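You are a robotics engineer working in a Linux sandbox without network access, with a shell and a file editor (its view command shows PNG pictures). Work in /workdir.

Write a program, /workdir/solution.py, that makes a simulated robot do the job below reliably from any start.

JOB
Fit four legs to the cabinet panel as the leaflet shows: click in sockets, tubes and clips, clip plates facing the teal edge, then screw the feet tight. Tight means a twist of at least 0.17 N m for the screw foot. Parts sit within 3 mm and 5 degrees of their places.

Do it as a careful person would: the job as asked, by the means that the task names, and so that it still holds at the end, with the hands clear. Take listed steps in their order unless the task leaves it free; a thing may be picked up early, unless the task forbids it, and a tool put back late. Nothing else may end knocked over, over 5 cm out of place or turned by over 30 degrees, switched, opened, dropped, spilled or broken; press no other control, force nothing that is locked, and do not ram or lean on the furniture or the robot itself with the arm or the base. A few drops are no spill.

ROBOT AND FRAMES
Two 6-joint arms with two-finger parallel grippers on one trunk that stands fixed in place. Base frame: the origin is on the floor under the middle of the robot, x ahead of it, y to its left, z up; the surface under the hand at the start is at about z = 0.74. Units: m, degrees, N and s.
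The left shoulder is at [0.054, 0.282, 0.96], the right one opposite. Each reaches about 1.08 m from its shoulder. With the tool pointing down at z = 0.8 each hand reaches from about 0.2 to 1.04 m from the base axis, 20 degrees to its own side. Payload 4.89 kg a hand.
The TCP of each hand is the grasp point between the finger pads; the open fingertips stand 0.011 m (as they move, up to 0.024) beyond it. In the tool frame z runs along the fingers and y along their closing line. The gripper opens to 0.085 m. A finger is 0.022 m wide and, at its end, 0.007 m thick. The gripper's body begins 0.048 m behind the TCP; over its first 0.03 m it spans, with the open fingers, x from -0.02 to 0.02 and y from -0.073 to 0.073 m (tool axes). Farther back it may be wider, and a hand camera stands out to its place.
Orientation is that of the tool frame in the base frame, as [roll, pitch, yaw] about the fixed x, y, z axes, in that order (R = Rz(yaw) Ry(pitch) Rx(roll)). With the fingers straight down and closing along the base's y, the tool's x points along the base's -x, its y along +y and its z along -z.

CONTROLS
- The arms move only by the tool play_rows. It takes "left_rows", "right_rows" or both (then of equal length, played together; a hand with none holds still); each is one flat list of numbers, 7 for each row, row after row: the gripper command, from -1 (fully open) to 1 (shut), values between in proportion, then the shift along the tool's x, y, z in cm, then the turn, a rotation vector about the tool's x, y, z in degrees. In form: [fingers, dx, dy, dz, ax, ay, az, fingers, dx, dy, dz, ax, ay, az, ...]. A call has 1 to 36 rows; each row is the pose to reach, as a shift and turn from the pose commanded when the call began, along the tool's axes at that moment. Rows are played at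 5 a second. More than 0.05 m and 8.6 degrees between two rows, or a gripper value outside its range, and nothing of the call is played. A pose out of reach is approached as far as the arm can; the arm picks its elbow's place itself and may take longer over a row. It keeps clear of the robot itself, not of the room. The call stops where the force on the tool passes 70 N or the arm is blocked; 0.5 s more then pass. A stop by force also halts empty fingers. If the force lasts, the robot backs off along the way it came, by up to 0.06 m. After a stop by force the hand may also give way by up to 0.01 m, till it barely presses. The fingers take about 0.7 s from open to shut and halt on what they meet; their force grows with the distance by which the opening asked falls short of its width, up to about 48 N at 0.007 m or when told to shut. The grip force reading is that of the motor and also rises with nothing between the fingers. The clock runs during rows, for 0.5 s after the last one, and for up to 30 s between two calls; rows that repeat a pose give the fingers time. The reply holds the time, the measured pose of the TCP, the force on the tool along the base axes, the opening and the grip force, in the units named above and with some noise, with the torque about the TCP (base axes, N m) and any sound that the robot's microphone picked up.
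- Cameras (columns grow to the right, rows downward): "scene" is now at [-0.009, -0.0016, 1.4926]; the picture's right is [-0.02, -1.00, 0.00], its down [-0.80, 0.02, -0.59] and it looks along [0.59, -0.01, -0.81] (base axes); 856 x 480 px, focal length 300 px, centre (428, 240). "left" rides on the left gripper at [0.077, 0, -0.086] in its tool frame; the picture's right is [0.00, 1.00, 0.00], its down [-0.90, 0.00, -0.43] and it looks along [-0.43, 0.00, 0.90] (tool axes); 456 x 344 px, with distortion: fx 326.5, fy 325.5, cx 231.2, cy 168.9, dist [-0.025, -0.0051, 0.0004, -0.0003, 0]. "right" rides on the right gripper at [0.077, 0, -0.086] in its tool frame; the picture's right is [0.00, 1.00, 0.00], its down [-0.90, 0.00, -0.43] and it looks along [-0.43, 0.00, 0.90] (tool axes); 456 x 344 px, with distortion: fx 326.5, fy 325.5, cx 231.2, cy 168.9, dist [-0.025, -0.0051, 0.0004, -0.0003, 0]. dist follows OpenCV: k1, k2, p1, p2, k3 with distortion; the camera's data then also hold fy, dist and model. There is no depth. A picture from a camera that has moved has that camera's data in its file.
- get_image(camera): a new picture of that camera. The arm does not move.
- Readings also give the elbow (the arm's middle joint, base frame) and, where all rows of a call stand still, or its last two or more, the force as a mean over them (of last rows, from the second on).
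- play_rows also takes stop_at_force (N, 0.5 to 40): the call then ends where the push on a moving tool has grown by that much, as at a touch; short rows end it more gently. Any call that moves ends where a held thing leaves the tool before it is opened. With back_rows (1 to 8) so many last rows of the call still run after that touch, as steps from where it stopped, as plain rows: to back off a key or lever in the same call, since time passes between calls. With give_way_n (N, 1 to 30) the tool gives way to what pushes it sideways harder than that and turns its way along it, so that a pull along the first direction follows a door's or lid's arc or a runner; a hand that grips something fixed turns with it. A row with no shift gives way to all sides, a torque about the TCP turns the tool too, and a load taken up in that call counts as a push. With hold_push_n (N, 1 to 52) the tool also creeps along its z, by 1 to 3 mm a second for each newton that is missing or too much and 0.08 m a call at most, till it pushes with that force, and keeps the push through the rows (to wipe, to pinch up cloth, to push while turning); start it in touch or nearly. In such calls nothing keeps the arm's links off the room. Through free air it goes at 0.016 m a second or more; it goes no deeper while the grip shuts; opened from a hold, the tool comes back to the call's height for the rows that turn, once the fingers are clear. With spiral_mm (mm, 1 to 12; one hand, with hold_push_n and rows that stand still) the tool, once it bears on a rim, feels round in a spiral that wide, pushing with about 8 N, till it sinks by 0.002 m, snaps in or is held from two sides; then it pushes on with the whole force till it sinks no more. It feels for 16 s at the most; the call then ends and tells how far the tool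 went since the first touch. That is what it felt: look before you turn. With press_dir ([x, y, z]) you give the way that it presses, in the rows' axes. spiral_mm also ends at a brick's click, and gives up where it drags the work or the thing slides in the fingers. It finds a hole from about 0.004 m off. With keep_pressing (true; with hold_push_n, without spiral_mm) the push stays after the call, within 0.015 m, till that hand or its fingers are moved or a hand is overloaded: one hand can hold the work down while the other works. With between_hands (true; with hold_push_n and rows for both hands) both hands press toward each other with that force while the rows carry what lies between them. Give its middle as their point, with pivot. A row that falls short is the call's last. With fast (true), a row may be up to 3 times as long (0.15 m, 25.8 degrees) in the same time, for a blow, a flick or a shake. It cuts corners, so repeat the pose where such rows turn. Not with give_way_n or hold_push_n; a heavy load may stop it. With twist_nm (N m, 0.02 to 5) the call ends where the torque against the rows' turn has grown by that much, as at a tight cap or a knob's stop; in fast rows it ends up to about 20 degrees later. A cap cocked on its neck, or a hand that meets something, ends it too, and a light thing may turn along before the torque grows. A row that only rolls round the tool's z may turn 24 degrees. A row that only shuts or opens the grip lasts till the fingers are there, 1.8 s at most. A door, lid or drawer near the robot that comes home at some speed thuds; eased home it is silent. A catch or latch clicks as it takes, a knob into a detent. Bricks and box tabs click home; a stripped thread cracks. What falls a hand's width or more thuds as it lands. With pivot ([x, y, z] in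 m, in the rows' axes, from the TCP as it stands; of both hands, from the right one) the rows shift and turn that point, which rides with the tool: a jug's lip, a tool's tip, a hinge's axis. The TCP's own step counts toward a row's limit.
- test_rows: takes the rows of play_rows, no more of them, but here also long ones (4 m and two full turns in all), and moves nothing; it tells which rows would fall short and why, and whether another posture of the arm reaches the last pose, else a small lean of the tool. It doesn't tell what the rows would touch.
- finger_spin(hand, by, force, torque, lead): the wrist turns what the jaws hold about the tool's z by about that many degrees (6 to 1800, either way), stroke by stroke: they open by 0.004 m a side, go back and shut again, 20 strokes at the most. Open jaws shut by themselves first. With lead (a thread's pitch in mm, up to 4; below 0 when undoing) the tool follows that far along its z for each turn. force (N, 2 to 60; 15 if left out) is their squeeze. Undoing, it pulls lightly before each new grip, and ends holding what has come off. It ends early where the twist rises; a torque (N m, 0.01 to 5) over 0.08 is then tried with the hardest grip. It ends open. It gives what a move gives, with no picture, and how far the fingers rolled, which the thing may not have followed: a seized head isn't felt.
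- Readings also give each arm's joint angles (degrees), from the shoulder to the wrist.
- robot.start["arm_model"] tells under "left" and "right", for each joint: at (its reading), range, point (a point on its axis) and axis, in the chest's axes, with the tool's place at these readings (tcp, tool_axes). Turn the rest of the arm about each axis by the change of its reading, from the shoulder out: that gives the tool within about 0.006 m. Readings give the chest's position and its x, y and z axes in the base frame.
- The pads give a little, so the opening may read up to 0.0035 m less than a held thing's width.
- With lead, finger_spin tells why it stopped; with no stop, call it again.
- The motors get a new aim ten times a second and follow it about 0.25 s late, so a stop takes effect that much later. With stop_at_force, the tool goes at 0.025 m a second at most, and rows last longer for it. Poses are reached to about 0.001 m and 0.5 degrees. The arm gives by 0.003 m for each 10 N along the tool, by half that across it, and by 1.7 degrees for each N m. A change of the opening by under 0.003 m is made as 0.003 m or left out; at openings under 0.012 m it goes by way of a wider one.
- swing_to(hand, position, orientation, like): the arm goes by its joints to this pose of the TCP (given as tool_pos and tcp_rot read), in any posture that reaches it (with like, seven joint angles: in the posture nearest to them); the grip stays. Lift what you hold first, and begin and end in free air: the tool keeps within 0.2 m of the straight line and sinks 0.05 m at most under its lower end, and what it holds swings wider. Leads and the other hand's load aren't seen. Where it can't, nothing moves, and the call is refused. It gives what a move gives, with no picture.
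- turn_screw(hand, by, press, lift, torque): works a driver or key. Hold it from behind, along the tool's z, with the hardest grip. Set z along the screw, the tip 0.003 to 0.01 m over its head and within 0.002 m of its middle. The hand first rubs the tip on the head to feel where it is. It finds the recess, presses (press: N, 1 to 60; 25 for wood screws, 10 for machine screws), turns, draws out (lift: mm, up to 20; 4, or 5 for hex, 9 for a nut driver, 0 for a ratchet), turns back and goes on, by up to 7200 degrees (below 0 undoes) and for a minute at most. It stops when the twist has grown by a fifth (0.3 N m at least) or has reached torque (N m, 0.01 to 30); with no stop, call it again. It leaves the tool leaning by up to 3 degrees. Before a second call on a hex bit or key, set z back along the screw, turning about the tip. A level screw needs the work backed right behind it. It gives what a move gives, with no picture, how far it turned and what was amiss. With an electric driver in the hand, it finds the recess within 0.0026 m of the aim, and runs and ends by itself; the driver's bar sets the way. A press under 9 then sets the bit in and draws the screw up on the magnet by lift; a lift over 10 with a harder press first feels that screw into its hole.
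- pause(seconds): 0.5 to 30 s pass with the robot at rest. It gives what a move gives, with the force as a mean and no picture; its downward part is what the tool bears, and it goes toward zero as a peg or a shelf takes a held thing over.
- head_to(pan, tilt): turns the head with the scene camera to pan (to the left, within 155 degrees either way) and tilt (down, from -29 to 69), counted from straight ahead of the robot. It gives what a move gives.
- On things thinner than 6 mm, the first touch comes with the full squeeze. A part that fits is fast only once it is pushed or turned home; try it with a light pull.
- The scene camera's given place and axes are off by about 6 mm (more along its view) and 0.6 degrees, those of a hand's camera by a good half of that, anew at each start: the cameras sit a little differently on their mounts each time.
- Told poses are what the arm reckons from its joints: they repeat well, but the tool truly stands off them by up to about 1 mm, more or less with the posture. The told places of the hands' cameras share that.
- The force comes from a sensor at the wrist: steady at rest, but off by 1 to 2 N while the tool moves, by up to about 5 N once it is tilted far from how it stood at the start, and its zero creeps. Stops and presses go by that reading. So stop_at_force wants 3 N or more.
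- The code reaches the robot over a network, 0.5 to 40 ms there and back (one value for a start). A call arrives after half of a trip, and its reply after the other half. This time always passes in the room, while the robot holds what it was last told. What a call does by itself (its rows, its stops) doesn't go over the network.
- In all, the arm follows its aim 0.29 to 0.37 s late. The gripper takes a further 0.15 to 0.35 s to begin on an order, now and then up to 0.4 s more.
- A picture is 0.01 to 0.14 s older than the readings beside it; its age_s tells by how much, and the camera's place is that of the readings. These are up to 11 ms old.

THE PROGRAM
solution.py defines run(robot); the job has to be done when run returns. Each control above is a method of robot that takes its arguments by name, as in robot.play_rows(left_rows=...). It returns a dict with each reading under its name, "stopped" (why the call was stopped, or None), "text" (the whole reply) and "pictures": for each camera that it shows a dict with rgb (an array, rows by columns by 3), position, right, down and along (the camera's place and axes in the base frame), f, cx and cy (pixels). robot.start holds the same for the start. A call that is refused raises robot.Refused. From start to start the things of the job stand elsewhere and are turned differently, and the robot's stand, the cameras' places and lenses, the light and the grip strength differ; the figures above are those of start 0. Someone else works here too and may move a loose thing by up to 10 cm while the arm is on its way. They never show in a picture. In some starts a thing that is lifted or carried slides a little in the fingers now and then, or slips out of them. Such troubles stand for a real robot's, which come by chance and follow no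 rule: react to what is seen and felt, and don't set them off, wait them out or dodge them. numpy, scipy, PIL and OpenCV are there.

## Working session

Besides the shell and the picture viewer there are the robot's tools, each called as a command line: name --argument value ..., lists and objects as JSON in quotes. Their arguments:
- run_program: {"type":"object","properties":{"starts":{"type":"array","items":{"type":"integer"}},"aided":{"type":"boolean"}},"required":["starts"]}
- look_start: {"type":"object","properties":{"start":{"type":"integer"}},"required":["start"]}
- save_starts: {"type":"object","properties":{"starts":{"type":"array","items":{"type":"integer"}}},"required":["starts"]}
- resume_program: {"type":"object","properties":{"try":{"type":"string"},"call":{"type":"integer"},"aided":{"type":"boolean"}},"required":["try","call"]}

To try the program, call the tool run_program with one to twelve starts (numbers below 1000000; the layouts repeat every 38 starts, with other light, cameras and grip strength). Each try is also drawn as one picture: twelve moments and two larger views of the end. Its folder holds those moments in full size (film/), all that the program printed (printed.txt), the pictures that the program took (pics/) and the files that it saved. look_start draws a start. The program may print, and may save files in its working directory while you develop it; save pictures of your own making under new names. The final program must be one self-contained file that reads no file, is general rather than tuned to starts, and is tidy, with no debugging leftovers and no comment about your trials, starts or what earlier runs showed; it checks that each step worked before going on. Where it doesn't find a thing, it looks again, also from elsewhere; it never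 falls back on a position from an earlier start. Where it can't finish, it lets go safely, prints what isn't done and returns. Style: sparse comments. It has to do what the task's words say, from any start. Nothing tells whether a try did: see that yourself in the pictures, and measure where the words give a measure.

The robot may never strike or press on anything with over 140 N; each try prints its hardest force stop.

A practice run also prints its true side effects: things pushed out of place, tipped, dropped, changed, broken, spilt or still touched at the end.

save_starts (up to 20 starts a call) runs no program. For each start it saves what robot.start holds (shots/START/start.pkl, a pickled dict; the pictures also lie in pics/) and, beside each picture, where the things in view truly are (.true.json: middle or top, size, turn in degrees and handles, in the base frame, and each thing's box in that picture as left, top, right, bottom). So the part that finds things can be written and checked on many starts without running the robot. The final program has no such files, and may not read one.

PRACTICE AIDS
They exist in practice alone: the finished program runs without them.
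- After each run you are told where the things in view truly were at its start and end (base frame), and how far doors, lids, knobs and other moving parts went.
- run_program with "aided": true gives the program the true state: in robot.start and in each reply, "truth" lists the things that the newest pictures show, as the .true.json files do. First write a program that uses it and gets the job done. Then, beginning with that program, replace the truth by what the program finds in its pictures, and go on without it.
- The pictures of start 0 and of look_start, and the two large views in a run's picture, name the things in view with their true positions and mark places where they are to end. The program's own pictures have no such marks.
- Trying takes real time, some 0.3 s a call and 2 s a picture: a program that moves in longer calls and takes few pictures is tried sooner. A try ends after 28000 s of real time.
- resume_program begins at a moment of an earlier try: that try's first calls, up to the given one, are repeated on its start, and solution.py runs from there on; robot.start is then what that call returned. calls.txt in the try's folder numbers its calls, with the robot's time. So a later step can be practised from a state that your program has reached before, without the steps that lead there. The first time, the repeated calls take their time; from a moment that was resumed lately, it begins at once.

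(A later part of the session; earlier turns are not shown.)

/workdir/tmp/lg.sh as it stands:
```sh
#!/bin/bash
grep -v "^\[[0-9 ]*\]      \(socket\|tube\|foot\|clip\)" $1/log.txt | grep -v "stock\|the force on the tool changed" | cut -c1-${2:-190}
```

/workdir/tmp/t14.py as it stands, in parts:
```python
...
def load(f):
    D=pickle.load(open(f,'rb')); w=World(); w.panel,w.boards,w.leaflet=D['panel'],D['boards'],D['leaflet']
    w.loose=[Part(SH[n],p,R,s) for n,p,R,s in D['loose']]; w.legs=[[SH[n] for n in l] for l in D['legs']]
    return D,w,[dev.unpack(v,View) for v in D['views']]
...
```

```bash
cd /workdir && awk '/^\[30[0-9] /,/^\[346 /' runs/024_start7/log.txt | cut -c1-260 | head -30; echo; grep -h -B1 "RAISE the [a-z]* isn't where it lay" runs/02[0-4]*/log.txt | grep fresh | grep -v "422. -52" | cut -c1-200; echo; grep -h "fresh" runs/02[1-4]*/log.txt | awk '{print $NF}' | sort -n | head -24 | tr '\n' ' '; echo; awk '/STEP tube 0/,/STEP tube 1/' runs/024_start5/log.txt | grep -v test_rows | cut -c1-200 | head -40
```

```text
[302 434] stock [ 0.29  -0.266  0.76 ] 6.0s
[302 434]      tube [ 501. -349.  769.] tilt 88 score 0.17 | tube err [-0.1  0.2 -0.8] tilt 90
[302 434]      tube [ 339. -275.  770.] tilt 91 score 0.06 | tube err [-0.1 -0.1 -0.1] tilt 90
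[302 434]      socket [ 318. -369.  760.] tilt 0 score 0.20 | socket err [-0.5  0.   1.3] tilt 0
[308 444] stock [ 0.318 -0.369  0.76 ] 5.5s
[308 444]      tube [ 340. -275.  769.] tilt 90 score 0.10 | tube err [ 0.6  0.1 -0.7] tilt 90
[308 444]      socket [ 318. -369.  758.] tilt 0 score 0.17 | socket err [ 0.3 -0.  -0.9] tilt 0
[311 453]    test_rows: left hand would fall short: row 35, 36 (row 35: the arm would meet the other arm; short by 0.036 m and 0.0 degrees; no clear posture reaches the last 
[312 453]    test_rows: left hand would fall short: row 32, 33, 34 (row 32: the arm would meet the other arm; short by 0.035 m and 0.0 degrees; no clear posture reaches the l
[313 453]    test_rows: left hand would fall short: row 35, 36 (row 35: the arm would meet the other arm; short by 0.016 m and 0.0 degrees; no clear posture reaches the last 
[314 453]    test_rows: left hand would fall short: row 33, 34, 35 (row 33: the arm would meet the other arm; short by 0.016 m and 0.0 degrees; no clear posture reaches the l
[315 453]    test_rows: left hand would fall short: row 33, 34 (row 33: the arm would meet the other arm; short by 0.056 m and 0.0 degrees; no clear posture reaches the last 
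[316 453]    test_rows: left hand would fall short: row 34, 35, 36 (row 34: the arm would meet the other arm; short by 0.006 m and 0.0 degrees; no clear posture reaches the l
[317 453]    test_rows: left hand would fall short: row 31, 32, 33, 34 (row 31: the arm would meet the other arm; short by 0.011 m and 0.0 degrees; no clear posture reaches t
[318 453]    test_rows: left hand would fall short: row 35, 36 (row 35: the arm would meet the other arm; short by 0.037 m and 0.0 degrees; no clear posture reaches the last 
[319 453]    test_rows: left hand would fall short: row 33, 34, 35 (row 33: the arm would meet the other arm; short by 0.037 m and 0.0 degrees; no clear posture reaches the l
[320 453]    test_rows: left hand would fall short: row 32, 33, 34 (row 32: the arm would meet the other arm; short by 0.007 m and 0.0 degrees; no clear posture reaches the l
[322 461] pick left socket [ 318. -369.  758.] tilt 0 score 0.17 | socket err [ 0.3 -0.  -0.9] tilt 0 cost 1.009 lean 0.0 w 0.054 tilt 0.003
[323 461]    fresh socket [ 318. -369.  759.] tilt 0 score 0.16 | socket err [0.1 0.  0.5] tilt 0 there 0.081
[326 466]    gap 0.0 [-0.2  0.4  0.9]
[328 469] RAISE the fingers don't get hold of the socket
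[338 486] stock [ 0.318 -0.369  0.76 ] 11.1s
[338 486]      tube [ 501. -349.  769.] tilt 88 score 0.17 | tube err [-0.1  0.2 -0.8] tilt 90
[338 486]      clip [ 517. -446.  759.] tilt 0 score 0.12 | clip err [ 0.8  1.3 -1.6] tilt 0
[338 486]      tube [ 339. -275.  770.] tilt 90 score 0.10 | tube err [ 0.1 -0.2  0.3] tilt 90
[338 486]      socket [ 318. -369.  758.] tilt 0 score 0.19 | socket err [ 0.  -0.2 -0.5] tilt 0
[344 500] stock [ 0.318 -0.369  0.758] 5.0s
[344 500]      tube [ 339. -275.  770.] tilt 90 score 0.12 | tube err [ 0.5 -0.2 -0.1] tilt 90
[344 500]      socket [ 318. -369.  758.] tilt 0 score 0.13 | socket err [ 0.2 -0.3 -0.6] tilt 0
[346 508] pick right socket [ 318. -369.  758.] tilt 0 score 0.13 | socket err [ 0.2 -0.3 -0.6] tilt 0 cost 0.992 lean 15.0 w 0.054 tilt 15.0


-0.13 -0.13 -0.123 -0.117 -0.112 -0.11 -0.108 -0.107 -0.105 -0.094 -0.061 -0.045 -0.038 -0.015 -0.011 -0.006 -0.001 0.0 0.011 0.014 0.019 0.023 0.028 0.03 
[254 391] STEP tube 0
[262 402] stock [0.624 0.537 0.77 ] 3.3s
[262 402]      foot [629. 465. 775.] tilt 0 score 0.08 | foot err [ 0.5 -0.6 -0.4] tilt 0
[262 402]      clip [540. 518. 761.] tilt 0 score 0.14 | clip err [-0.3 -0.3 -0.1] tilt 0
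[262 402]      tube [540. 420. 770.] tilt 90 score 0.09 | tube err [ 0.4 -0.9 -0.5] tilt 90
[265 407] stock [0.624 0.537 0.77 ] 4.4s
[265 407]      foot [628. 465. 775.] tilt 0 score 0.10 | foot err [ 0.5 -0.6 -0.3] tilt 0
[265 407]      clip [540. 518. 760.] tilt 1 score 0.16 | clip err [-0.2 -0.4 -0.5] tilt 0
[265 407]      tube [540. 420. 769.] tilt 90 score 0.08 | tube err [ 0.4 -0.9 -0.6] tilt 90
[265 407] RAISE the tube isn't seen where it lay
[273 419] stock [0.624 0.537 0.76 ] 3.8s
[273 419]      foot [665. 363. 773.] tilt 0 score 0.15 | foot err [ 0.3  0.1 -0.4] tilt 0
[273 419]      foot [628. 465. 775.] tilt 0 score 0.10 | foot err [ 0.5 -0.6 -0.3] tilt 0
[273 419]      clip [540. 518. 761.] tilt 1 score 0.09 | clip err [-0.1 -0.4 -0.3] tilt 0
[273 419]      tube [540. 421. 770.] tilt 92 score 0.09 | tube err [0.4 0.  0.4] tilt 90
[281 431] stock [ 0.513 -0.188  0.77 ] 6.9s
[281 431]      clip [ 547. -291.  760.] tilt 0 score 0.20 | clip err [ 0.9 -0.2 -1.3] tilt 0
[281 431]      tube [ 517. -187.  770.] tilt 91 score 0.10 | tube err [ 0.3 -0.3 -0. ] tilt 90
[283 440] pick right tube [ 517. -187.  770.] tilt 91 score 0.10 | tube err [ 0.3 -0.3 -0. ] tilt 90 cost 3.659 lean 90.0 w 0.044 tilt 0.612
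[284 440]    fresh tube [ 517. -187.  770.] tilt 91 score 0.06 | tube err [ 0.5 -0.2  0.5] tilt 90 there 0.023
[287 446]    gap 0.029 [0.3 0.4 0.7]
[292 454]    held right 1 tube [380.   0. 884.] tilt 45 score 0.64 | tube err [-1.2 -1.   0.1] tilt 45  shift [0. 0. 0.] turn [-0.  -0.2 -0.2] true shift [-1.  -0.   1.2]
[292 454] handover [ 0.359 -0.018  0.88 ] z [ 0.54   0.454 -0.708] [-0.539 -0.456 -0.708] lean 0.0
[296 459]    held right 2 tube [380.  -0. 884.] tilt 45 score 0.79 | tube err [-1.5 -1.2  0.2] tilt 45  shift [ 0.   0.1 -0.1] turn [-0.  -0.2 -0.3] true shift [-1.2  0.1  1.3]
[299 466]    gap 0.03 [-0.1  0.7  1.4]
[306 477]    held left 1 tube [378. -19. 852.] tilt 0 score 0.81 | tube err [-1.4 -1.1 -1.1] tilt 0  shift [-0.1  0.  -0.2] turn [0.  0.2 0. ] true shift [ 1.7 -0.2 -1.3]
[306 477] aim left 0 [-1.029  0.728]
[309 482]    call stopped in row 9 (left hand): the force on the tool changed by as much as was asked; the commanded pose now li []
[309 482]    touch [ -0.33   -0.25  -11.883] [-0.6 -0.2  0.2] True
[310 486]    call  ['heard: snap']
[310 486]    push 24 [-0.9   -0.705 -0.782] [-7.9  3.8 24.1] True
[315 492] legs [0, 1, 2, 3] [0.815 0.319 0.367 0.56 ] [0.558 0.455 0.   ] -0.309
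[315 492]    shown tube 0 0.754 bare 0.561 [-0.053  0.866] yaw -3.361
[315 492] STEP tube 1
```

View /workdir/runs/024_start5/film.png

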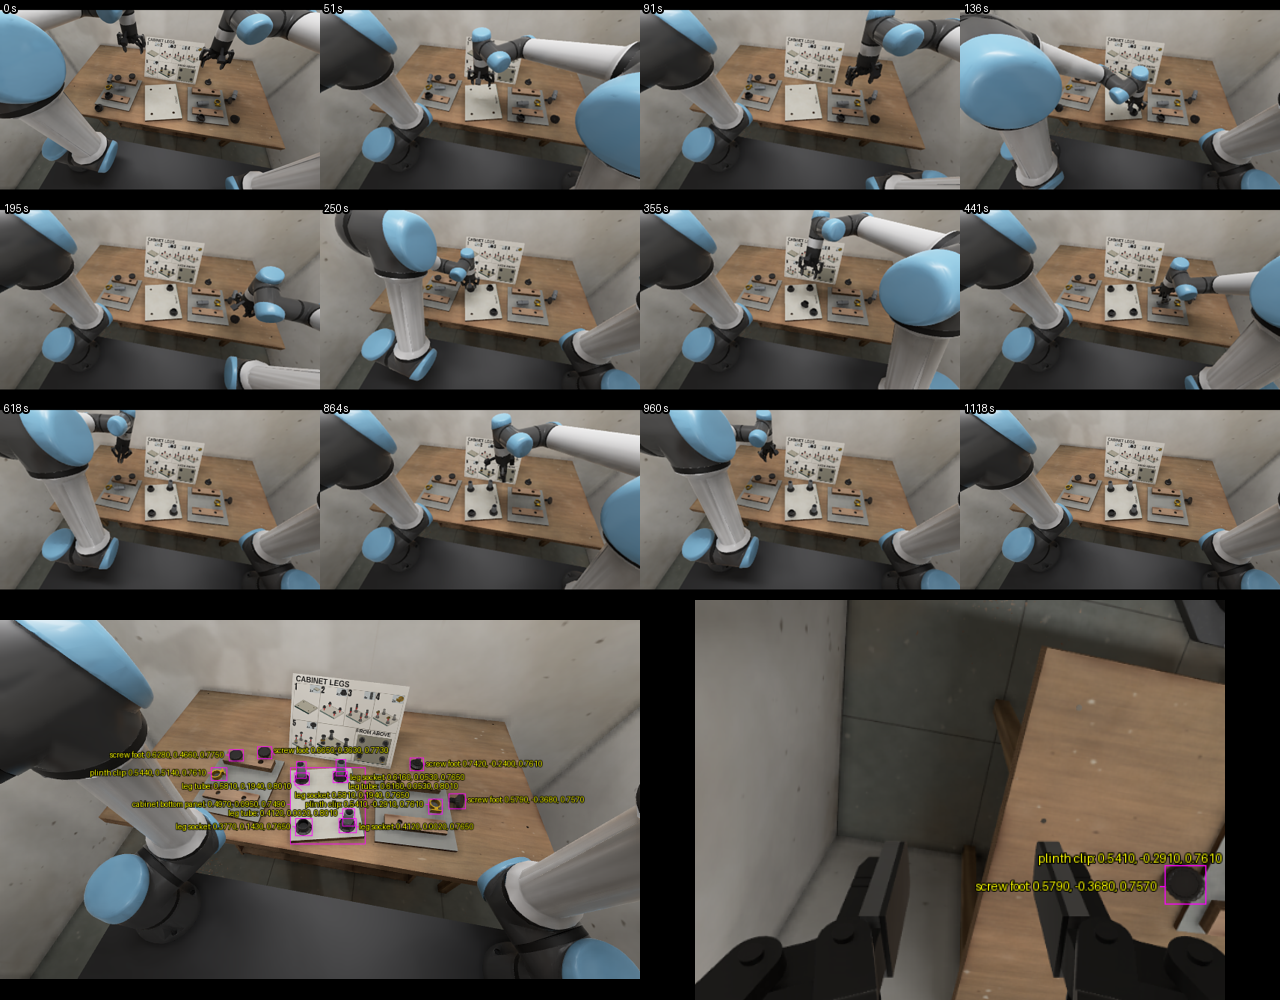

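```bash
cd /workdir && cat > tmp/t17.py <<'E'
import pickle,glob,sys,numpy as np
d,name,y0=sys.argv[1],sys.argv[2],float(sys.argv[3])
fs=sorted(glob.glob(d+'/*_0*.pkl'),key=lambda f:f[-8:])
for f in fs:
    if 'step' in f or int(f[-8:-4])>int(sys.argv[4]): continue
    D=pickle.load(open(f,'rb'))
    r=[(np.round(t['centre'],3).tolist(),t['tilt']) for t in D['truth'] or [] if name in t['name'] and t['centre'][1]*np.sign(y0)>abs(y0)]
    if r: print(f.split('/')[-1],r)
E
python tmp/t17.py runs/024_start5 tube 0.45 270; grep -n "heard" runs/024_start5/log.txt | grep -v snap | cut -c1-200; tmp/lg.sh runs/024_start5 120 | grep "STEP\|pick " | head -14
```

```text
stock_0026.pkl [([0.624, 0.537, 0.77], 90)]
stock_0052.pkl [([0.624, 0.537, 0.77], 90)]
stock_0060.pkl [([0.624, 0.537, 0.77], 90)]
27:[70 121]    call  ['heard: thud, thud']
103:[219 343]    call stopped in row 5 (left hand): the held thing left the tool; the commanded pose is now the measured one ['heard: thud']
[52 70] STEP socket 0
[62 107] pick left socket [458. 476. 773.] tilt 1 score 0.20 | socket err [-0.5 -0.5 -0.2] tilt 0 cost 0.059 lean 0.0 w 
[81 138] STEP socket 1
[91 158] pick right socket [ 396. -174.  771.] tilt 0 score 0.16 | socket err [ 0.5 -0.5 -0.3] tilt 0 cost 0.164 lean 0.
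[111 189] STEP socket 2
[119 202] pick right socket [ 429. -390.  765.] tilt 110 score 0.12 | socket err [ 0.5 -0.1 -0.8] tilt 110 cost 2.585 le
[151 256] STEP socket 3
[159 270] pick left socket [358. 508. 759.] tilt 29 score 0.08 | socket err [0.9 0.6 0.2] tilt 28 cost 1.447 lean 30.0 w
[196 317] pick left socket [343. 539. 759.] tilt 28 score 0.07 | socket err [ 0.4 -0.1  0. ] tilt 28 cost 1.229 lean 30.
[236 366] pick right socket [454.  67. 777.] tilt 29 score 0.12 | socket err [ 0.5 -0.3  0.2] tilt 28 cost 0.599 lean 15
[254 391] STEP tube 0
[283 440] pick right tube [ 517. -187.  770.] tilt 91 score 0.10 | tube err [ 0.3 -0.3 -0. ] tilt 90 cost 3.659 lean 90.
[315 492] STEP tube 1
[325 506] pick right tube [ 635. -421.  759.] tilt 84 score 0.20 | tube err [ 0.6 -0.3  0.4] tilt 84 cost 2.801 lean 90.
```

```bash
cd /workdir && sed -n 1,32p runs/024_start5/log.txt | cut -c1-170; sed -n 53,72p runs/024_start5/calls.txt | cut -c1-60 | tr '\n' ';'; ls runs/024_start5/pics | sed -n 1,60p | tr '\n' ' '
```

```text
[14 18] fix left [-3.13  -1.093  4.308  0.057  0.032 -0.354] 4 (array([0.495, 0.097, 0.758]), np.float64(14.229975559791084))
[26 26] stock [0.545 0.422 0.74 ] 53.7s
[26 26]      clip [540. 518. 761.] tilt 1 score 0.13 | clip err [-0.3  0.  -0.3] tilt 0
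[26 26]      socket [458. 475. 773.] tilt 1 score 0.22 | socket err [-0.9 -0.6  0.1] tilt 0
[26 26]      foot [628. 466. 775.] tilt 0 score 0.20 | foot err [-0.2 -0.1 -0. ] tilt 0
[26 26]      foot [665. 363. 773.] tilt 0 score 0.15 | foot err [ 0.3  0.1 -0.4] tilt 0
[26 26]      tube [543. 421. 770.] tilt 90 score 0.18 | tube err [-0.7 -0.7 -0. ] tilt 90
[26 26]      tube [624. 537. 770.] tilt 91 score 0.10 | tube err [-0.3  0.2  0.4] tilt 90
[40 62] fix right [-1.627  0.768 -0.182 -0.074 -0.055 -0.447] 4 (array([0.495, 0.097, 0.758]), np.float64(14.66198366642249))
[52 70] stock [ 0.543 -0.217  0.74 ] 44.6s
[52 70]      clip [ 547. -290.  761.] tilt 0 score 0.12 | clip err [ 0.6  0.3 -0.3] tilt 0
[52 70]      socket [ 431. -390.  765.] tilt 109 score 0.07 | socket err [ 1.8 -0.4 -1. ] tilt 110
[52 70]      foot [ 580. -367.  757.] tilt 60 score 0.12 | foot err [ 0.9  0.7 -0.5] tilt 59
[52 70]      socket [ 396. -175.  772.] tilt 0 score 0.19 | socket err [-0.4 -0.6  1. ] tilt 0
[52 70]      foot [ 742. -238.  761.] tilt 180 score 0.14 | foot err [-0.3  2.1  0.1] tilt 180
[52 70]      tube [ 513. -188.  770.] tilt 90 score 0.19 | tube err [-0.6 -0.1  0.1] tilt 90
[52 70]      tube [ 636. -420.  758.] tilt 84 score 0.18 | tube err [ 1.9  0.6 -0.9] tilt 84
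[52 70] STEP socket 0
[60 100] stock [0.458 0.475 0.773] 16.2s
[60 100]      clip [540. 518. 760.] tilt 0 score 0.14 | clip err [ 0.4  0.3 -1.4] tilt 0
[60 100]      socket [458. 476. 773.] tilt 1 score 0.20 | socket err [-0.5 -0.5 -0.2] tilt 0
[60 100]      tube [543. 423. 771.] tilt 85 score 0.06 | tube err [-1.5  0.7  0.8] tilt 90
[60 100]      socket [357. 507. 759.] tilt 29 score 0.08 | socket err [0.4 0.4 0.3] tilt 28
[62 107] pick left socket [458. 476. 773.] tilt 1 score 0.20 | socket err [-0.5 -0.5 -0.2] tilt 0 cost 0.059 lean 0.0 w 0.054 tilt 0.798
[63 107]    fresh socket [459. 476. 773.] tilt 1 score 0.19 | socket err [-0.5 -0.3 -0.1] tilt 0 there 0.111
[66 114]    gap 0.041 [-0.2 -0.2  0.4]
[70 121]    call  ['heard: thud, thud']
[71 121]    held left 1 socket [451.  -9. 808.] tilt 0 score 0.75 | socket err [ 1.1  0.5 -0.6] tilt 1  shift [-0.5  0.  -0.2] turn [-0.1  0.1  0. ] true shift [ 0.4 -0.8
[71 121] aim left 0 [-0.619  1.339]
[74 126]    call stopped in row 6 (left hand): the force on the tool changed by as much as was asked; the commanded pose now li []
[74 126]    touch [ 0.263 -0.965 -4.218] [ 0.3 -0.7 -3.1] True
[75 129]    push 24 [ 0.796 -0.47   3.884] [-2.4  2.  24.1] False
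53 91.2 s test_rows;54 95.1 s play_rows;55 95.2 s test_rows;56 97.9 s play_rows;57 98.0 s get_image;58 98.1 s test_rows;59 100.2 s play_rows;60 100.2 s get_image;61 105.9 s test_rows;62 107.4 s play_rows;63 107.4 s get_image;64 108.7 s play_rows;65 111.6 s play_rows;66 113.7 s play_rows;67 115.2 s play_rows;68 116.7 s play_rows;69 116.8 s test_rows;70 120.9 s play_rows;71 120.9 s get_image;72 123.0 s play_rows;000_left.json 000_left.png 000_right.json 000_right.png 000_scene.json 000_scene.png 006_left.json 006_left.png 009_left.json 009_left.png 013_left.json 013_left.png 016_left.json 016_left.png 020_left.json 020_left.png 023_left.json 023_left.png 026_left.json 026_left.png 030_left.json 030_left.png 037_right.json 037_right.png 040_right.json 040_right.png 044_right.json 044_right.png 047_right.json 047_right.png 051_right.json 051_right.png 054_right.json 054_right.png 057_right.json 057_right.png 061_right.json 061_right.png 068_left.json 068_left.png 071_left.json 071_left.png 075_left.json 075_left.png 085_left.json 085_left.png 097_left.json 097_left.png 103_right.json 103_right.png 106_right.json 106_right.png 110_right.json 110_right.png 119_right.json 119_right.png 132_right.json 132_right.png 135_right.json 135_right.png 
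```

```bash
cd /workdir && ls runs/024_start5/film; cat tmp/grid.py | head -20; python - <<'E'
import cv2,numpy as np,glob
d='runs/024_start5/pics/'
ims=[cv2.imread(d+n) for n in ('026_left.png','068_left.png','071_left.png','075_left.png','085_left.png','030_left.png')]
cv2.imwrite('tmp/m.png',np.vstack([np.hstack(ims[:3]),np.hstack(ims[3:])]))
E
python - <<'E'
import pickle,numpy as np,glob
for f in ('stock_0026','stock_0060','stock_0154','stock_0157','stock_0262'):
    for g in glob.glob('/workdir/runs/024_start5/'+f+'.pkl'):
        D=pickle.load(open(g,'rb'))
        print(f,[(t['name'][-6:],np.round(t['centre'],4).tolist(),t['yaw'],t['tilt']) for t in D['truth'] if ('board' in t['name'] or 'tube' in t['name']) and t['centre'][1]>0.2])
E
```

```text
00_0s.png
01_51s.png
02_91s.png
03_136s.png
04_195s.png
05_250s.png
06_355s.png
07_441s.png
08_618s.png
09_864s.png
10_960s.png
11_1118s.png
import cv2,numpy as np,sys,glob
def grid(files,cols=3,sc=1.4,out='tmp/m.png'):
    ims=[]
    for f in files:
        im=cv2.imread(f) if isinstance(f,str) else f
        im=cv2.resize(im,None,fx=sc,fy=sc,interpolation=cv2.INTER_CUBIC)
        if isinstance(f,str): cv2.putText(im,f.split('/')[-1],(5,15),0,0.5,(0,255,255),1)
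        ims.append(im)
    H=max(i.shape[0] for i in ims);W=max(i.shape[1] for i in ims)
    ims=[cv2.copyMakeBorder(i,0,H-i.shape[0],0,W-i.shape[1],0) for i in ims]
    while len(ims)%cols: ims.append(ims[0]*0)
    cv2.imwrite(out,np.vstack([np.hstack(ims[i:i+cols]) for i in range(0,len(ims),cols)]))
if __name__=='__main__':
    grid(sys.argv[3:],int(sys.argv[1]),float(sys.argv[2]))
stock_0026 [('g tube', [0.624, 0.537, 0.77], -171.0, 90), ('g tube', [0.544, 0.422, 0.77], 104.0, 90), (' board', [0.526, 0.422, 0.758], -93.0, 0)]
stock_0060 [('g tube', [0.624, 0.537, 0.77], -171.0, 90), ('g tube', [0.544, 0.422, 0.77], 104.0, 90), (' board', [0.526, 0.422, 0.758], -93.0, 0)]
stock_0157 [('g tube', [-0.151, 0.418, 0.019], -25.0, 84), ('g tube', [0.54, 0.421, 0.77], -167.0, 90), (' board', [0.526, 0.422, 0.758], -93.0, 0)]
stock_0262 [('g tube', [-0.151, 0.418, 0.019], -25.0, 84), ('g tube', [0.54, 0.421, 0.77], -167.0, 90), (' board', [0.526, 0.422, 0.758], -93.0, 0)]
```

View /workdir/tmp/m.png

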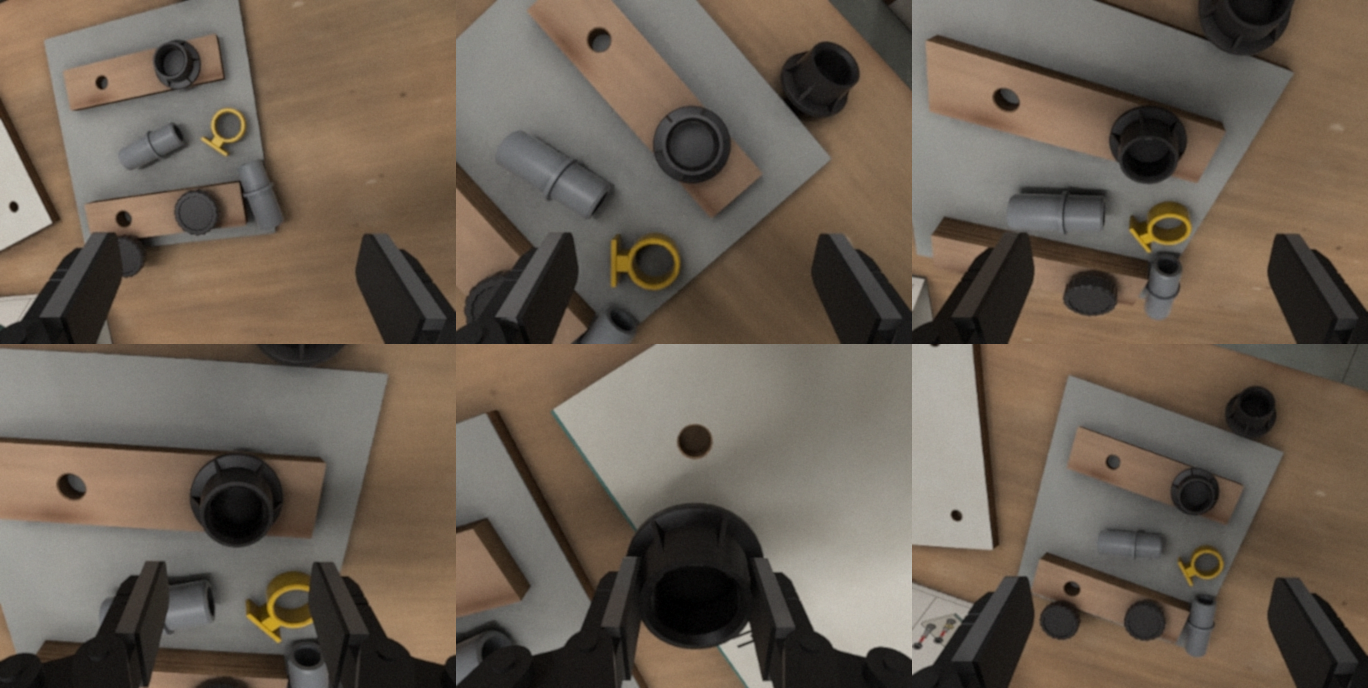

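```bash
cd /workdir && cat > solution.py <<'E'
import numpy as np
def run(robot):
    def show(tag,r):
        t=robot.get_image(camera='scene')['truth']
        print(tag,r['left_tool_pos'],r['left_tcp_rot'],r['left_ft_force'],r['left_wrist_torque'],[(x['name'][-4:],np.round(x['centre'],4).tolist(),x['tilt']) for x in t if x['centre'][1]>0.4 and ('tube' in x['name'] or 'board' in x['name'])])
    show('start',robot.start)
    r=robot.play_rows(left_rows=[1,0,0,0,0,0,0]*1); show('grip',r)
    for k in range(4):
        r=robot.play_rows(left_rows=[1,0,0,-0.5,0,0,0]*2); show(k,r)
E
```

```text
(no output)
```

resume_program --try "024_start5" --call 65 --aided true

```text
start 5: the program ran to its end; ended at 118 s after 11 calls; force stops 0; side effects: lg tube0 on the floor; lg socket2 is still touched; picture: runs/025_start5/film.png
truly, at the start (base frame, m): cabinet bottom panel middle [0.496, 0.094, 0.749], turned 14.0 degrees; leg socket middle [0.357, 0.507, 0.759], turned -3.0 degrees; leg tube middle [0.624, 0.537, 0.77], turned -171.0 degrees; screw foot middle [0.665, 0.363, 0.773], turned 54.0 degrees; plinth clip middle [0.544, 0.514, 0.761], turned 44.0 degrees; leg socket middle [0.396, -0.174, 0.771], turned 92.0 degrees; leg tube middle [0.634, -0.421, 0.759], turned 71.0 degrees; screw foot middle [0.579, -0.368, 0.757], turned 84.0 degrees; plinth clip middle [0.541, -0.291, 0.761], turned -87.0 degrees; leg socket middle [0.459, 0.476, 0.773], turned -93.0 degrees; leg tube middle [0.544, 0.422, 0.77], turned 104.0 degrees; screw foot middle [0.628, 0.466, 0.775], turned -93.0 degrees; leg socket middle [0.429, -0.39, 0.766], turned 90.0 degrees; leg tube middle [0.514, -0.188, 0.77], turned 67.0 degrees; screw foot middle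 [0.742, -0.24, 0.761], turned -143.0 degrees; parts board middle [0.523, -0.217, 0.758], turned -87.0 degrees
truly, at the end (base frame, m): cabinet bottom panel middle [0.496, 0.094, 0.749], turned 14.0 degrees; leg socket middle [0.357, 0.507, 0.759], turned -3.0 degrees; leg tube middle [-0.108, 0.513, 0.031], turned -8.0 degrees; screw foot middle [0.665, 0.363, 0.773], turned 54.0 degrees; plinth clip middle [0.544, 0.514, 0.761], turned 44.0 degrees; leg socket middle [0.396, -0.174, 0.771], turned 92.0 degrees; leg tube middle [0.634, -0.421, 0.759], turned 71.0 degrees; screw foot middle [0.579, -0.368, 0.757], turned 84.0 degrees; plinth clip middle [0.541, -0.291, 0.761], turned -87.0 degrees; leg socket middle [0.459, 0.476, 0.793], turned -93.0 degrees; leg tube middle [0.54, 0.421, 0.77], turned -167.0 degrees; screw foot middle [0.628, 0.466, 0.775], turned -93.0 degrees; leg socket middle [0.429, -0.39, 0.766], turned 90.0 degrees; leg tube middle [0.514, -0.188, 0.77], turned 67.0 degrees; screw foot middle [0.742, -0.24, 0.761], turned -143.0 degrees; parts board middle [0.526, 0.422, 0.758], turned -93.0 degrees
start [0.4588, 0.4759, 0.7967] [-179.7, -0.9, 175.9] [-0.4, -0.1, 0.9] [0.0, -0.08, 0.01] [('tube', [0.624, 0.537, 0.77], 90), ('tube', [0.544, 0.422, 0.77], 90), ('oard', [0.526, 0.422, 0.758], 0)]
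grip [0.4587, 0.4759, 0.7969] [-179.5, -0.9, 175.9] [-0.1, -0.5, 0.4] [0.05, -0.04, 0.01] [('tube', [0.605, 0.621, 0.758], 86), ('tube', [0.54, 0.421, 0.77], 90), ('oard', [0.526, 0.422, 0.758], 0)]
0 [0.4587, 0.4758, 0.802] [-179.5, -0.8, 175.9] [-0.1, -0.1, -0.7] [0.0, -0.02, 0.0] [('tube', [0.494, 0.8, 0.759], 84), ('tube', [0.54, 0.421, 0.77], 90), ('oard', [0.526, 0.422, 0.758], 0)]
1 [0.4585, 0.4759, 0.8072] [-179.5, -0.9, 175.9] [-0.1, 0.1, -1.0] [-0.01, -0.02, -0.01] [('tube', [0.35, 0.804, 0.759], 84), ('tube', [0.54, 0.421, 0.77], 90), ('oard', [0.526, 0.422, 0.758], 0)]
2 [0.4586, 0.4759, 0.8121] [-179.5, -0.8, 175.9] [-0.4, -0.2, -0.6] [0.02, -0.07, -0.02] [('tube', [0.255, 0.747, 0.587], 137), ('tube', [0.54, 0.421, 0.77], 90), ('oard', [0.526, 0.422, 0.758], 0)]
3 [0.4596, 0.476, 0.8172] [-179.5, -0.9, 175.9] [-0.4, 0.4, -0.8] [-0.08, -0.06, -0.01] [('tube', [-0.108, 0.513, 0.031], 62), ('tube', [0.54, 0.421, 0.77], 90), ('oard', [0.526, 0.422, 0.758], 0)]
```

```bash
cd /workdir && cat > solution.py <<'E'
import numpy as np
def run(robot):
    def show(tag,r):
        t=robot.get_image(camera='scene')['truth']
        print(tag,r['left_opening'],r['left_gripper_force'],r['left_ft_force'],[(np.round(x['centre'],4).tolist()) for x in t if x['centre'][1]>0.4 and ('tube' in x['name'])])
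    show('start',robot.start)
    for w in (0.047,0.044,0.041,0.038,0.035,0.03,0):
        r=robot.play_rows(left_rows=[1-2*w/0.085,0,0,0,0,0,0]*1); show(w,r)
    r=robot.play_rows(left_rows=[1,0,0,-0.7,0,0,0,1,0,0,-1.4,0,0,0,1,0,0,-2,0,0,0]); show('up',r)
E
```

```text
(no output)
```

resume_program --try "024_start5" --call 65 --aided true

```text
start 5: the program ran to its end; ended at 123 s after 17 calls; force stops 0; side effects: lg socket2 is still touched; picture: runs/026_start5/film.png
truly, at the start (base frame, m): cabinet bottom panel middle [0.496, 0.094, 0.749], turned 14.0 degrees; leg socket middle [0.357, 0.507, 0.759], turned -3.0 degrees; leg tube middle [0.624, 0.537, 0.77], turned -171.0 degrees; screw foot middle [0.665, 0.363, 0.773], turned 54.0 degrees; plinth clip middle [0.544, 0.514, 0.761], turned 44.0 degrees; leg socket middle [0.396, -0.174, 0.771], turned 92.0 degrees; leg tube middle [0.634, -0.421, 0.759], turned 71.0 degrees; screw foot middle [0.579, -0.368, 0.757], turned 84.0 degrees; plinth clip middle [0.541, -0.291, 0.761], turned -87.0 degrees; leg socket middle [0.459, 0.476, 0.773], turned -93.0 degrees; leg tube middle [0.544, 0.422, 0.77], turned 104.0 degrees; screw foot middle [0.628, 0.466, 0.775], turned -93.0 degrees; leg socket middle [0.429, -0.39, 0.766], turned 90.0 degrees; leg tube middle [0.514, -0.188, 0.77], turned 67.0 degrees; screw foot middle [0.742, -0.24, 0.761], turned -143.0 degrees; parts board middle [0.523, -0.217, 0.758], turned -87.0 degrees
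truly, at the end (base frame, m): cabinet bottom panel middle [0.496, 0.094, 0.749], turned 14.0 degrees; leg socket middle [0.357, 0.507, 0.759], turned -3.0 degrees; leg tube middle [0.625, 0.535, 0.77], turned -81.0 degrees; screw foot middle [0.665, 0.363, 0.773], turned 54.0 degrees; plinth clip middle [0.544, 0.514, 0.761], turned 44.0 degrees; leg socket middle [0.396, -0.174, 0.771], turned 92.0 degrees; leg tube middle [0.634, -0.421, 0.759], turned 71.0 degrees; screw foot middle [0.579, -0.368, 0.757], turned 84.0 degrees; plinth clip middle [0.541, -0.291, 0.761], turned -87.0 degrees; leg socket middle [0.459, 0.476, 0.793], turned -93.0 degrees; leg tube middle [0.54, 0.421, 0.77], turned -167.0 degrees; screw foot middle [0.628, 0.466, 0.775], turned -93.0 degrees; leg socket middle [0.429, -0.39, 0.766], turned 90.0 degrees; leg tube middle [0.514, -0.188, 0.77], turned 67.0 degrees; screw foot middle [0.742, -0.24, 0.761], turned -143.0 degrees; parts board middle [0.526, 0.422, 0.758], turned -93.0 degrees
start 0.0542 0.0 [-0.4, -0.1, 0.9] [[0.624, 0.537, 0.77], [0.544, 0.422, 0.77]]
0.047 0.0472 0.1 [-0.1, -0.2, 0.7] [[0.624, 0.537, 0.77], [0.544, 0.422, 0.77]]
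0.044 0.0445 0.1 [0.1, -0.1, 0.5] [[0.624, 0.537, 0.77], [0.544, 0.422, 0.77]]
0.041 0.0413 0.0 [-0.1, 0.2, 0.9] [[0.624, 0.537, 0.77], [0.544, 0.422, 0.77]]
0.038 0.041 17.1 [-0.1, -0.4, 1.1] [[0.625, 0.535, 0.77], [0.54, 0.421, 0.77]]
0.035 0.041 23.0 [0.1, -0.1, 0.7] [[0.625, 0.535, 0.77], [0.54, 0.421, 0.77]]
0.03 0.041 38.2 [0.3, -0.2, 0.6] [[0.625, 0.535, 0.77], [0.54, 0.421, 0.77]]
0 0.041 38.0 [0.0, 0.0, 0.9] [[0.625, 0.535, 0.77], [0.54, 0.421, 0.77]]
up 0.041 37.7 [0.0, -0.2, 0.1] [[0.625, 0.535, 0.77], [0.54, 0.421, 0.77]]
```

```bash
cd /workdir && python - <<'E'
import json,glob,numpy as np
for s in range(38):
    T={}
    for f in glob.glob(f'shots/{s}/pics/*.true.json'):
        d=json.load(open(f)); d=d if isinstance(d,list) else d.get('things',d)
        for t in d: T[(t['name'],tuple(np.round(t['centre'],3)))]=t
    B=[t for t in T.values() if 'board' in t['name']]
    out=[]
    for t in T.values():
        if 'tube' in t['name'] and t['tilt']>60 and t['centre'][2]>0.764:
            for b in B:
                a=np.radians(b['yaw']+90); d=np.array(t['centre'][:2])-b['centre'][:2]
                l=np.array([np.cos(a)*d[0]+np.sin(a)*d[1],-np.sin(a)*d[0]+np.cos(a)*d[1]])
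                m=(np.array([0.145,0.13])-abs(l)).min()
                if -0.03<m<0.022: out.append(round(m*1e3))
    if out: print(s,out,end='; ')
E
python tmp/grid.py 3 0.5 runs/024_start5/held_0168.jpg runs/024_start5/held_0174.jpg runs/024_start7/moved_0156.jpg; grep -c "aim .* None" runs/024*/log.txt
```

```text
0 [1]; 4 [9]; 8 [7]; 9 [4]; 10 [2]; 15 [0]; 17 [16]; 19 [2]; 21 [3]; 27 [9]; 30 [9]; 31 [10]; 33 [2]; 35 [10, 5]; runs/024_start1/log.txt:0
runs/024_start2/log.txt:0
runs/024_start3/log.txt:0
runs/024_start4/log.txt:3
runs/024_start5/log.txt:6
runs/024_start7/log.txt:3
runs/024_start8/log.txt:1
runs/024_start9/log.txt:1
```

View /workdir/tmp/m.png

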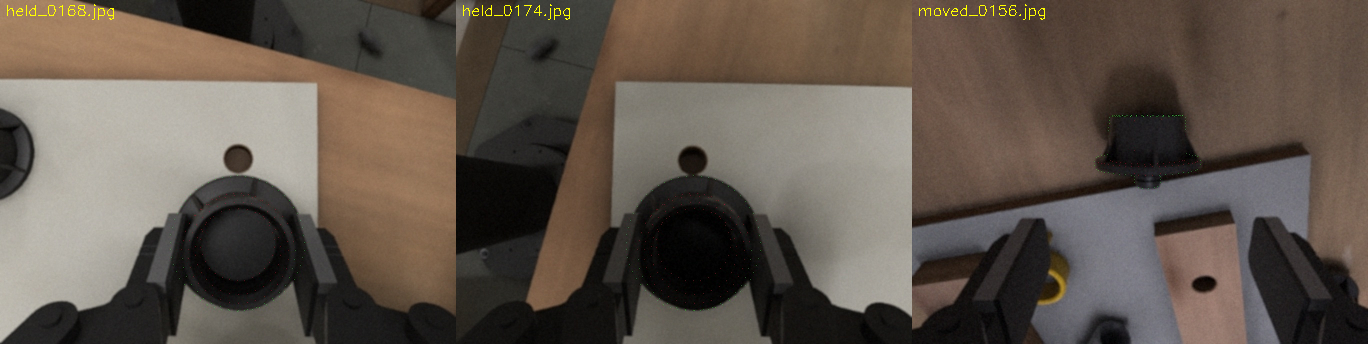

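```bash
cd /workdir && cat > solution.py <<'E'
def run(robot):
    print(robot.start['text'][:1500])
E
sed -n 321,328p runs/024_start7/calls.txt | cut -c1-200
```

```text
321 453.5 s test_rows
322 461.4 s play_rows
323 461.4 s get_image
324 462.8 s play_rows
325 464.2 s play_rows
326 466.1 s play_rows
327 467.5 s play_rows
328 469.2 s play_rows
```

resume_program --try "024_start7" --call 325

```text
start 7: the program ran to its end; ended at 464 s after 0 calls; force stops 0; side effects: none; picture: runs/027_start7/film.png
truly, at the start (base frame, m): cabinet bottom panel middle [0.423, -0.049, 0.749], turned 1.0 degrees; leg socket middle [0.357, 0.274, 0.771], turned 20.0 degrees; leg tube middle [0.399, 0.095, 0.757], turned -103.0 degrees; screw foot middle [0.584, 0.421, 0.757], turned -150.0 degrees; plinth clip middle [0.504, 0.357, 0.761], turned 2.0 degrees; leg socket middle [0.318, -0.369, 0.759], turned -7.0 degrees; leg tube middle [0.339, -0.275, 0.77], turned -174.0 degrees; screw foot middle [0.565, -0.227, 0.761], turned 67.0 degrees; plinth clip middle [0.516, -0.453, 0.761], turned 0.0 degrees; leg socket middle [0.387, 0.435, 0.766], turned -160.0 degrees; leg tube middle [0.487, 0.256, 0.79], turned -93.0 degrees; screw foot middle [0.576, 0.316, 0.775], turned -93.0 degrees; leg socket middle [0.422, -0.529, 0.766], turned -26.0 degrees; leg tube middle [0.501, -0.349, 0.77], turned 31.0 degrees; screw foot middle [0.575, -0.42, 0.775], turned -90.0 degrees; parts board middle [0.473, 0.272, 0.758], turned -93.0 degrees
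truly, at the end (base frame, m): cabinet bottom panel middle [0.423, -0.049, 0.749], turned 1.0 degrees; leg socket middle [0.319, -0.119, 0.765], turned 74.0 degrees; screw foot middle [0.584, 0.421, 0.757], turned -150.0 degrees; leg socket middle [0.318, -0.369, 0.759], turned -7.0 degrees; leg tube middle [0.339, -0.275, 0.77], turned -174.0 degrees; screw foot middle [0.565, -0.227, 0.761], turned 67.0 degrees; leg socket middle [0.529, -0.117, 0.765], turned -30.0 degrees; screw foot middle [0.576, 0.316, 0.775], turned -93.0 degrees; leg tube middle [0.501, -0.349, 0.77], turned 31.0 degrees; parts board middle [0.475, -0.37, 0.758], turned -90.0 degrees
clock: 464.2
left_tool_pos: [0.318, -0.3689, 0.8178]
left_tcp_rot: [-179.9, -0.1, 42.8]
left_ft_force: [-0.3, 0.3, 0.4]
left_wrist_torque: [-0.06, -0.03, 0.01]
left_opening: 0.0551
left_gripper_force: 0.1
left_joint angles: [62.6, 56.0, 0.0, 54.6, 110.5, 90.0, -74.6]
left_elbow: [0.216, 0.104, 1.1979]
left hand out of reach, approached as far as the arm can: row 4 (row 4: the arm would meet the other arm; short by 0.007 m and 0.0 degrees)
right_tool_pos: [0.3607, -0.7403, 1.1193]
right_tcp_rot: [-179.8, -0.1, 88.3]
right_ft_force: [0.4, -0.8, 0.0]
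right_wrist_torque: [0.1, 0.05, -0.01]
right_opening: 0.0696
right_gripper_force: 0.0
right_joint angles: [-64.5, -9.8, 0.0, 102.3, 92.4, 90.1, 27.2]
right_elbow: [0.035, -0.3509, 1.379]
left joints allow a turn about the tool's z of: [10.0, -90.0]
chest position: [0.0001, 0.0001, 0.96]
chest axes: [[1.0, 0.0, 0.0], [0.0, 1.0, 0.0], [0.0, 0.0, 1.0]]
head pan, tilt: [-4.9, 57.9]
```

```bash
cd /workdir && for s in 1 9; do awk '/STEP foot 3/,/aim /' runs/024_start$s/log.txt | grep -v "^\[[0-9 ]*\]      \|stock" | cut -c1-200 | awk '/test_rows/{n++; if(n>3)next} {print}' | head -16; echo; done
```

```text
[554 984] STEP foot 3
[564 1004] pick left foot [693. 201. 762.] tilt 180 score 0.11 | foot err [0.9 0.3 0.7] tilt 180 cost 5.328 lean 150.0 w 0.033 tilt 29.999
[565 1004]    fresh foot [693. 201. 762.] tilt 180 score 0.13 | foot err [1.  0.2 0.7] tilt 180 there 0.11
[568 1010]    gap 0.019 [2.7 1.1 1.1]
[570 1013] RAISE the foot can't be handed over
[574 1026]    call stopped in row 17 (left hand): the force on the tool changed by as much as was asked; the commanded pose now l []
[584 1040] pick left foot [669. 430. 762.] tilt 180 score 0.14 | foot err [1.  0.4 1.1] tilt 180 cost 5.18 lean 165.0 w 0.033 tilt 14.999
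[585 1040]    fresh foot [669. 430. 762.] tilt 180 score 0.15 | foot err [1.1 0.3 1.1] tilt 180 there 0.102
[588 1046]    gap 0.019 [0.6 0.1 0.8]
[593 1052]    held left 1 foot [461.   0. 958.] tilt 114 score 0.77 | foot err [-0.1 -0.6  1.5] tilt 114  shift [-0.1 -0.  -0. ] turn [ 0. -0.  0.] true shift [1.4 0.  0.5]
[593 1052] handover [0.455 0.024 0.974] z [ 0.17  -0.763 -0.624] [-0.568  0.819  0.085] lean 30.0
[597 1058]    held left 2 foot [461.   1. 958.] tilt 114 score 0.71 | foot err [-0.2 -0.1  0.8] tilt 114  shift [ 0.7 -0.1  0.2] turn [0.2 0.3 0.1] true shift [1.4 0.  0.7]
[600 1065]    gap 0.052 [-3.8 -2.9  5.3]
[607 1079]    held right 1 foot [540.  94. 890.] tilt 0 score 0.67 | foot err [-0.3  0.3 -0.7] tilt 0  shift [0.2 0.  0.1] turn [ 0. -0.  0.] true shift [ 0.9 -0.2 -0.3]
[607 1079] aim right 3 [ 0.96  -0.149]

[578 1001] STEP foot 3
[586 1015] pick right foot [ 768. -240.  762.] tilt 180 score 0.14 | foot err [-0.6  0.3  1.1] tilt 180 cost 5.089 lean 165.0 w 0.033 tilt 14.901
[587 1015]    fresh foot [ 768. -240.  762.] tilt 180 score 0.12 | foot err [-0.6  0.3  1.3] tilt 180 there 0.065
[590 1020]    gap 0.019 [-0.2 -1.   0.3]
[592 1023] RAISE the foot can't be handed over
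[596 1034]    call stopped in row 17 (right hand): the force on the tool changed by as much as was asked; the commanded pose now  []
[606 1047] pick right foot [ 528. -250.  773.] tilt 179 score 0.14 | foot err [0.3 0.1 0.1] tilt 180 cost 5.068 lean 165.0 w 0.033 tilt 14.444
[607 1047]    fresh foot [ 528. -250.  774.] tilt 180 score 0.14 | foot err [0.2 0.1 0.5] tilt 180 there 0.081
[610 1053]    gap 0.019 [-0.3 -1.5 -0.1]
[615 1060]    held right 1 foot [540.  -1. 958.] tilt 98 score 0.76 | foot err [-0.3 -0.8 -0.2] tilt 99  shift [-0.5 -0.  -0.1] turn [-0.1  0.   0. ] true shift [-0.   0.2  0.6]
[615 1060] handover [ 0.531 -0.026  0.965] z [ 0.397  0.853 -0.338] [-0.397 -0.854 -0.337] lean 30.0
[619 1065]    held right 2 foot [540.  -1. 958.] tilt 98 score 0.76 | foot err [-0.5 -0.6  0.2] tilt 99  shift [ 0.6 -0.1 -0.1] turn [ 0.1  0.2 -0. ] true shift [0.5 0.2 0.7]
[622 1072]    gap 0.052 [-3.4 -1.4  5.2]
[629 1084]    held left 1 foot [640. 168. 891.] tilt 0 score 0.82 | foot err [ 0.5  0.3 -0.4] tilt 0  shift [-0.1  0.  -0.2] turn [-0.1 -0.2  0.1] true shift [ 0.2 -0.1 -0.8]
[629 1084] aim left 3 [-0.453  0.962]
```

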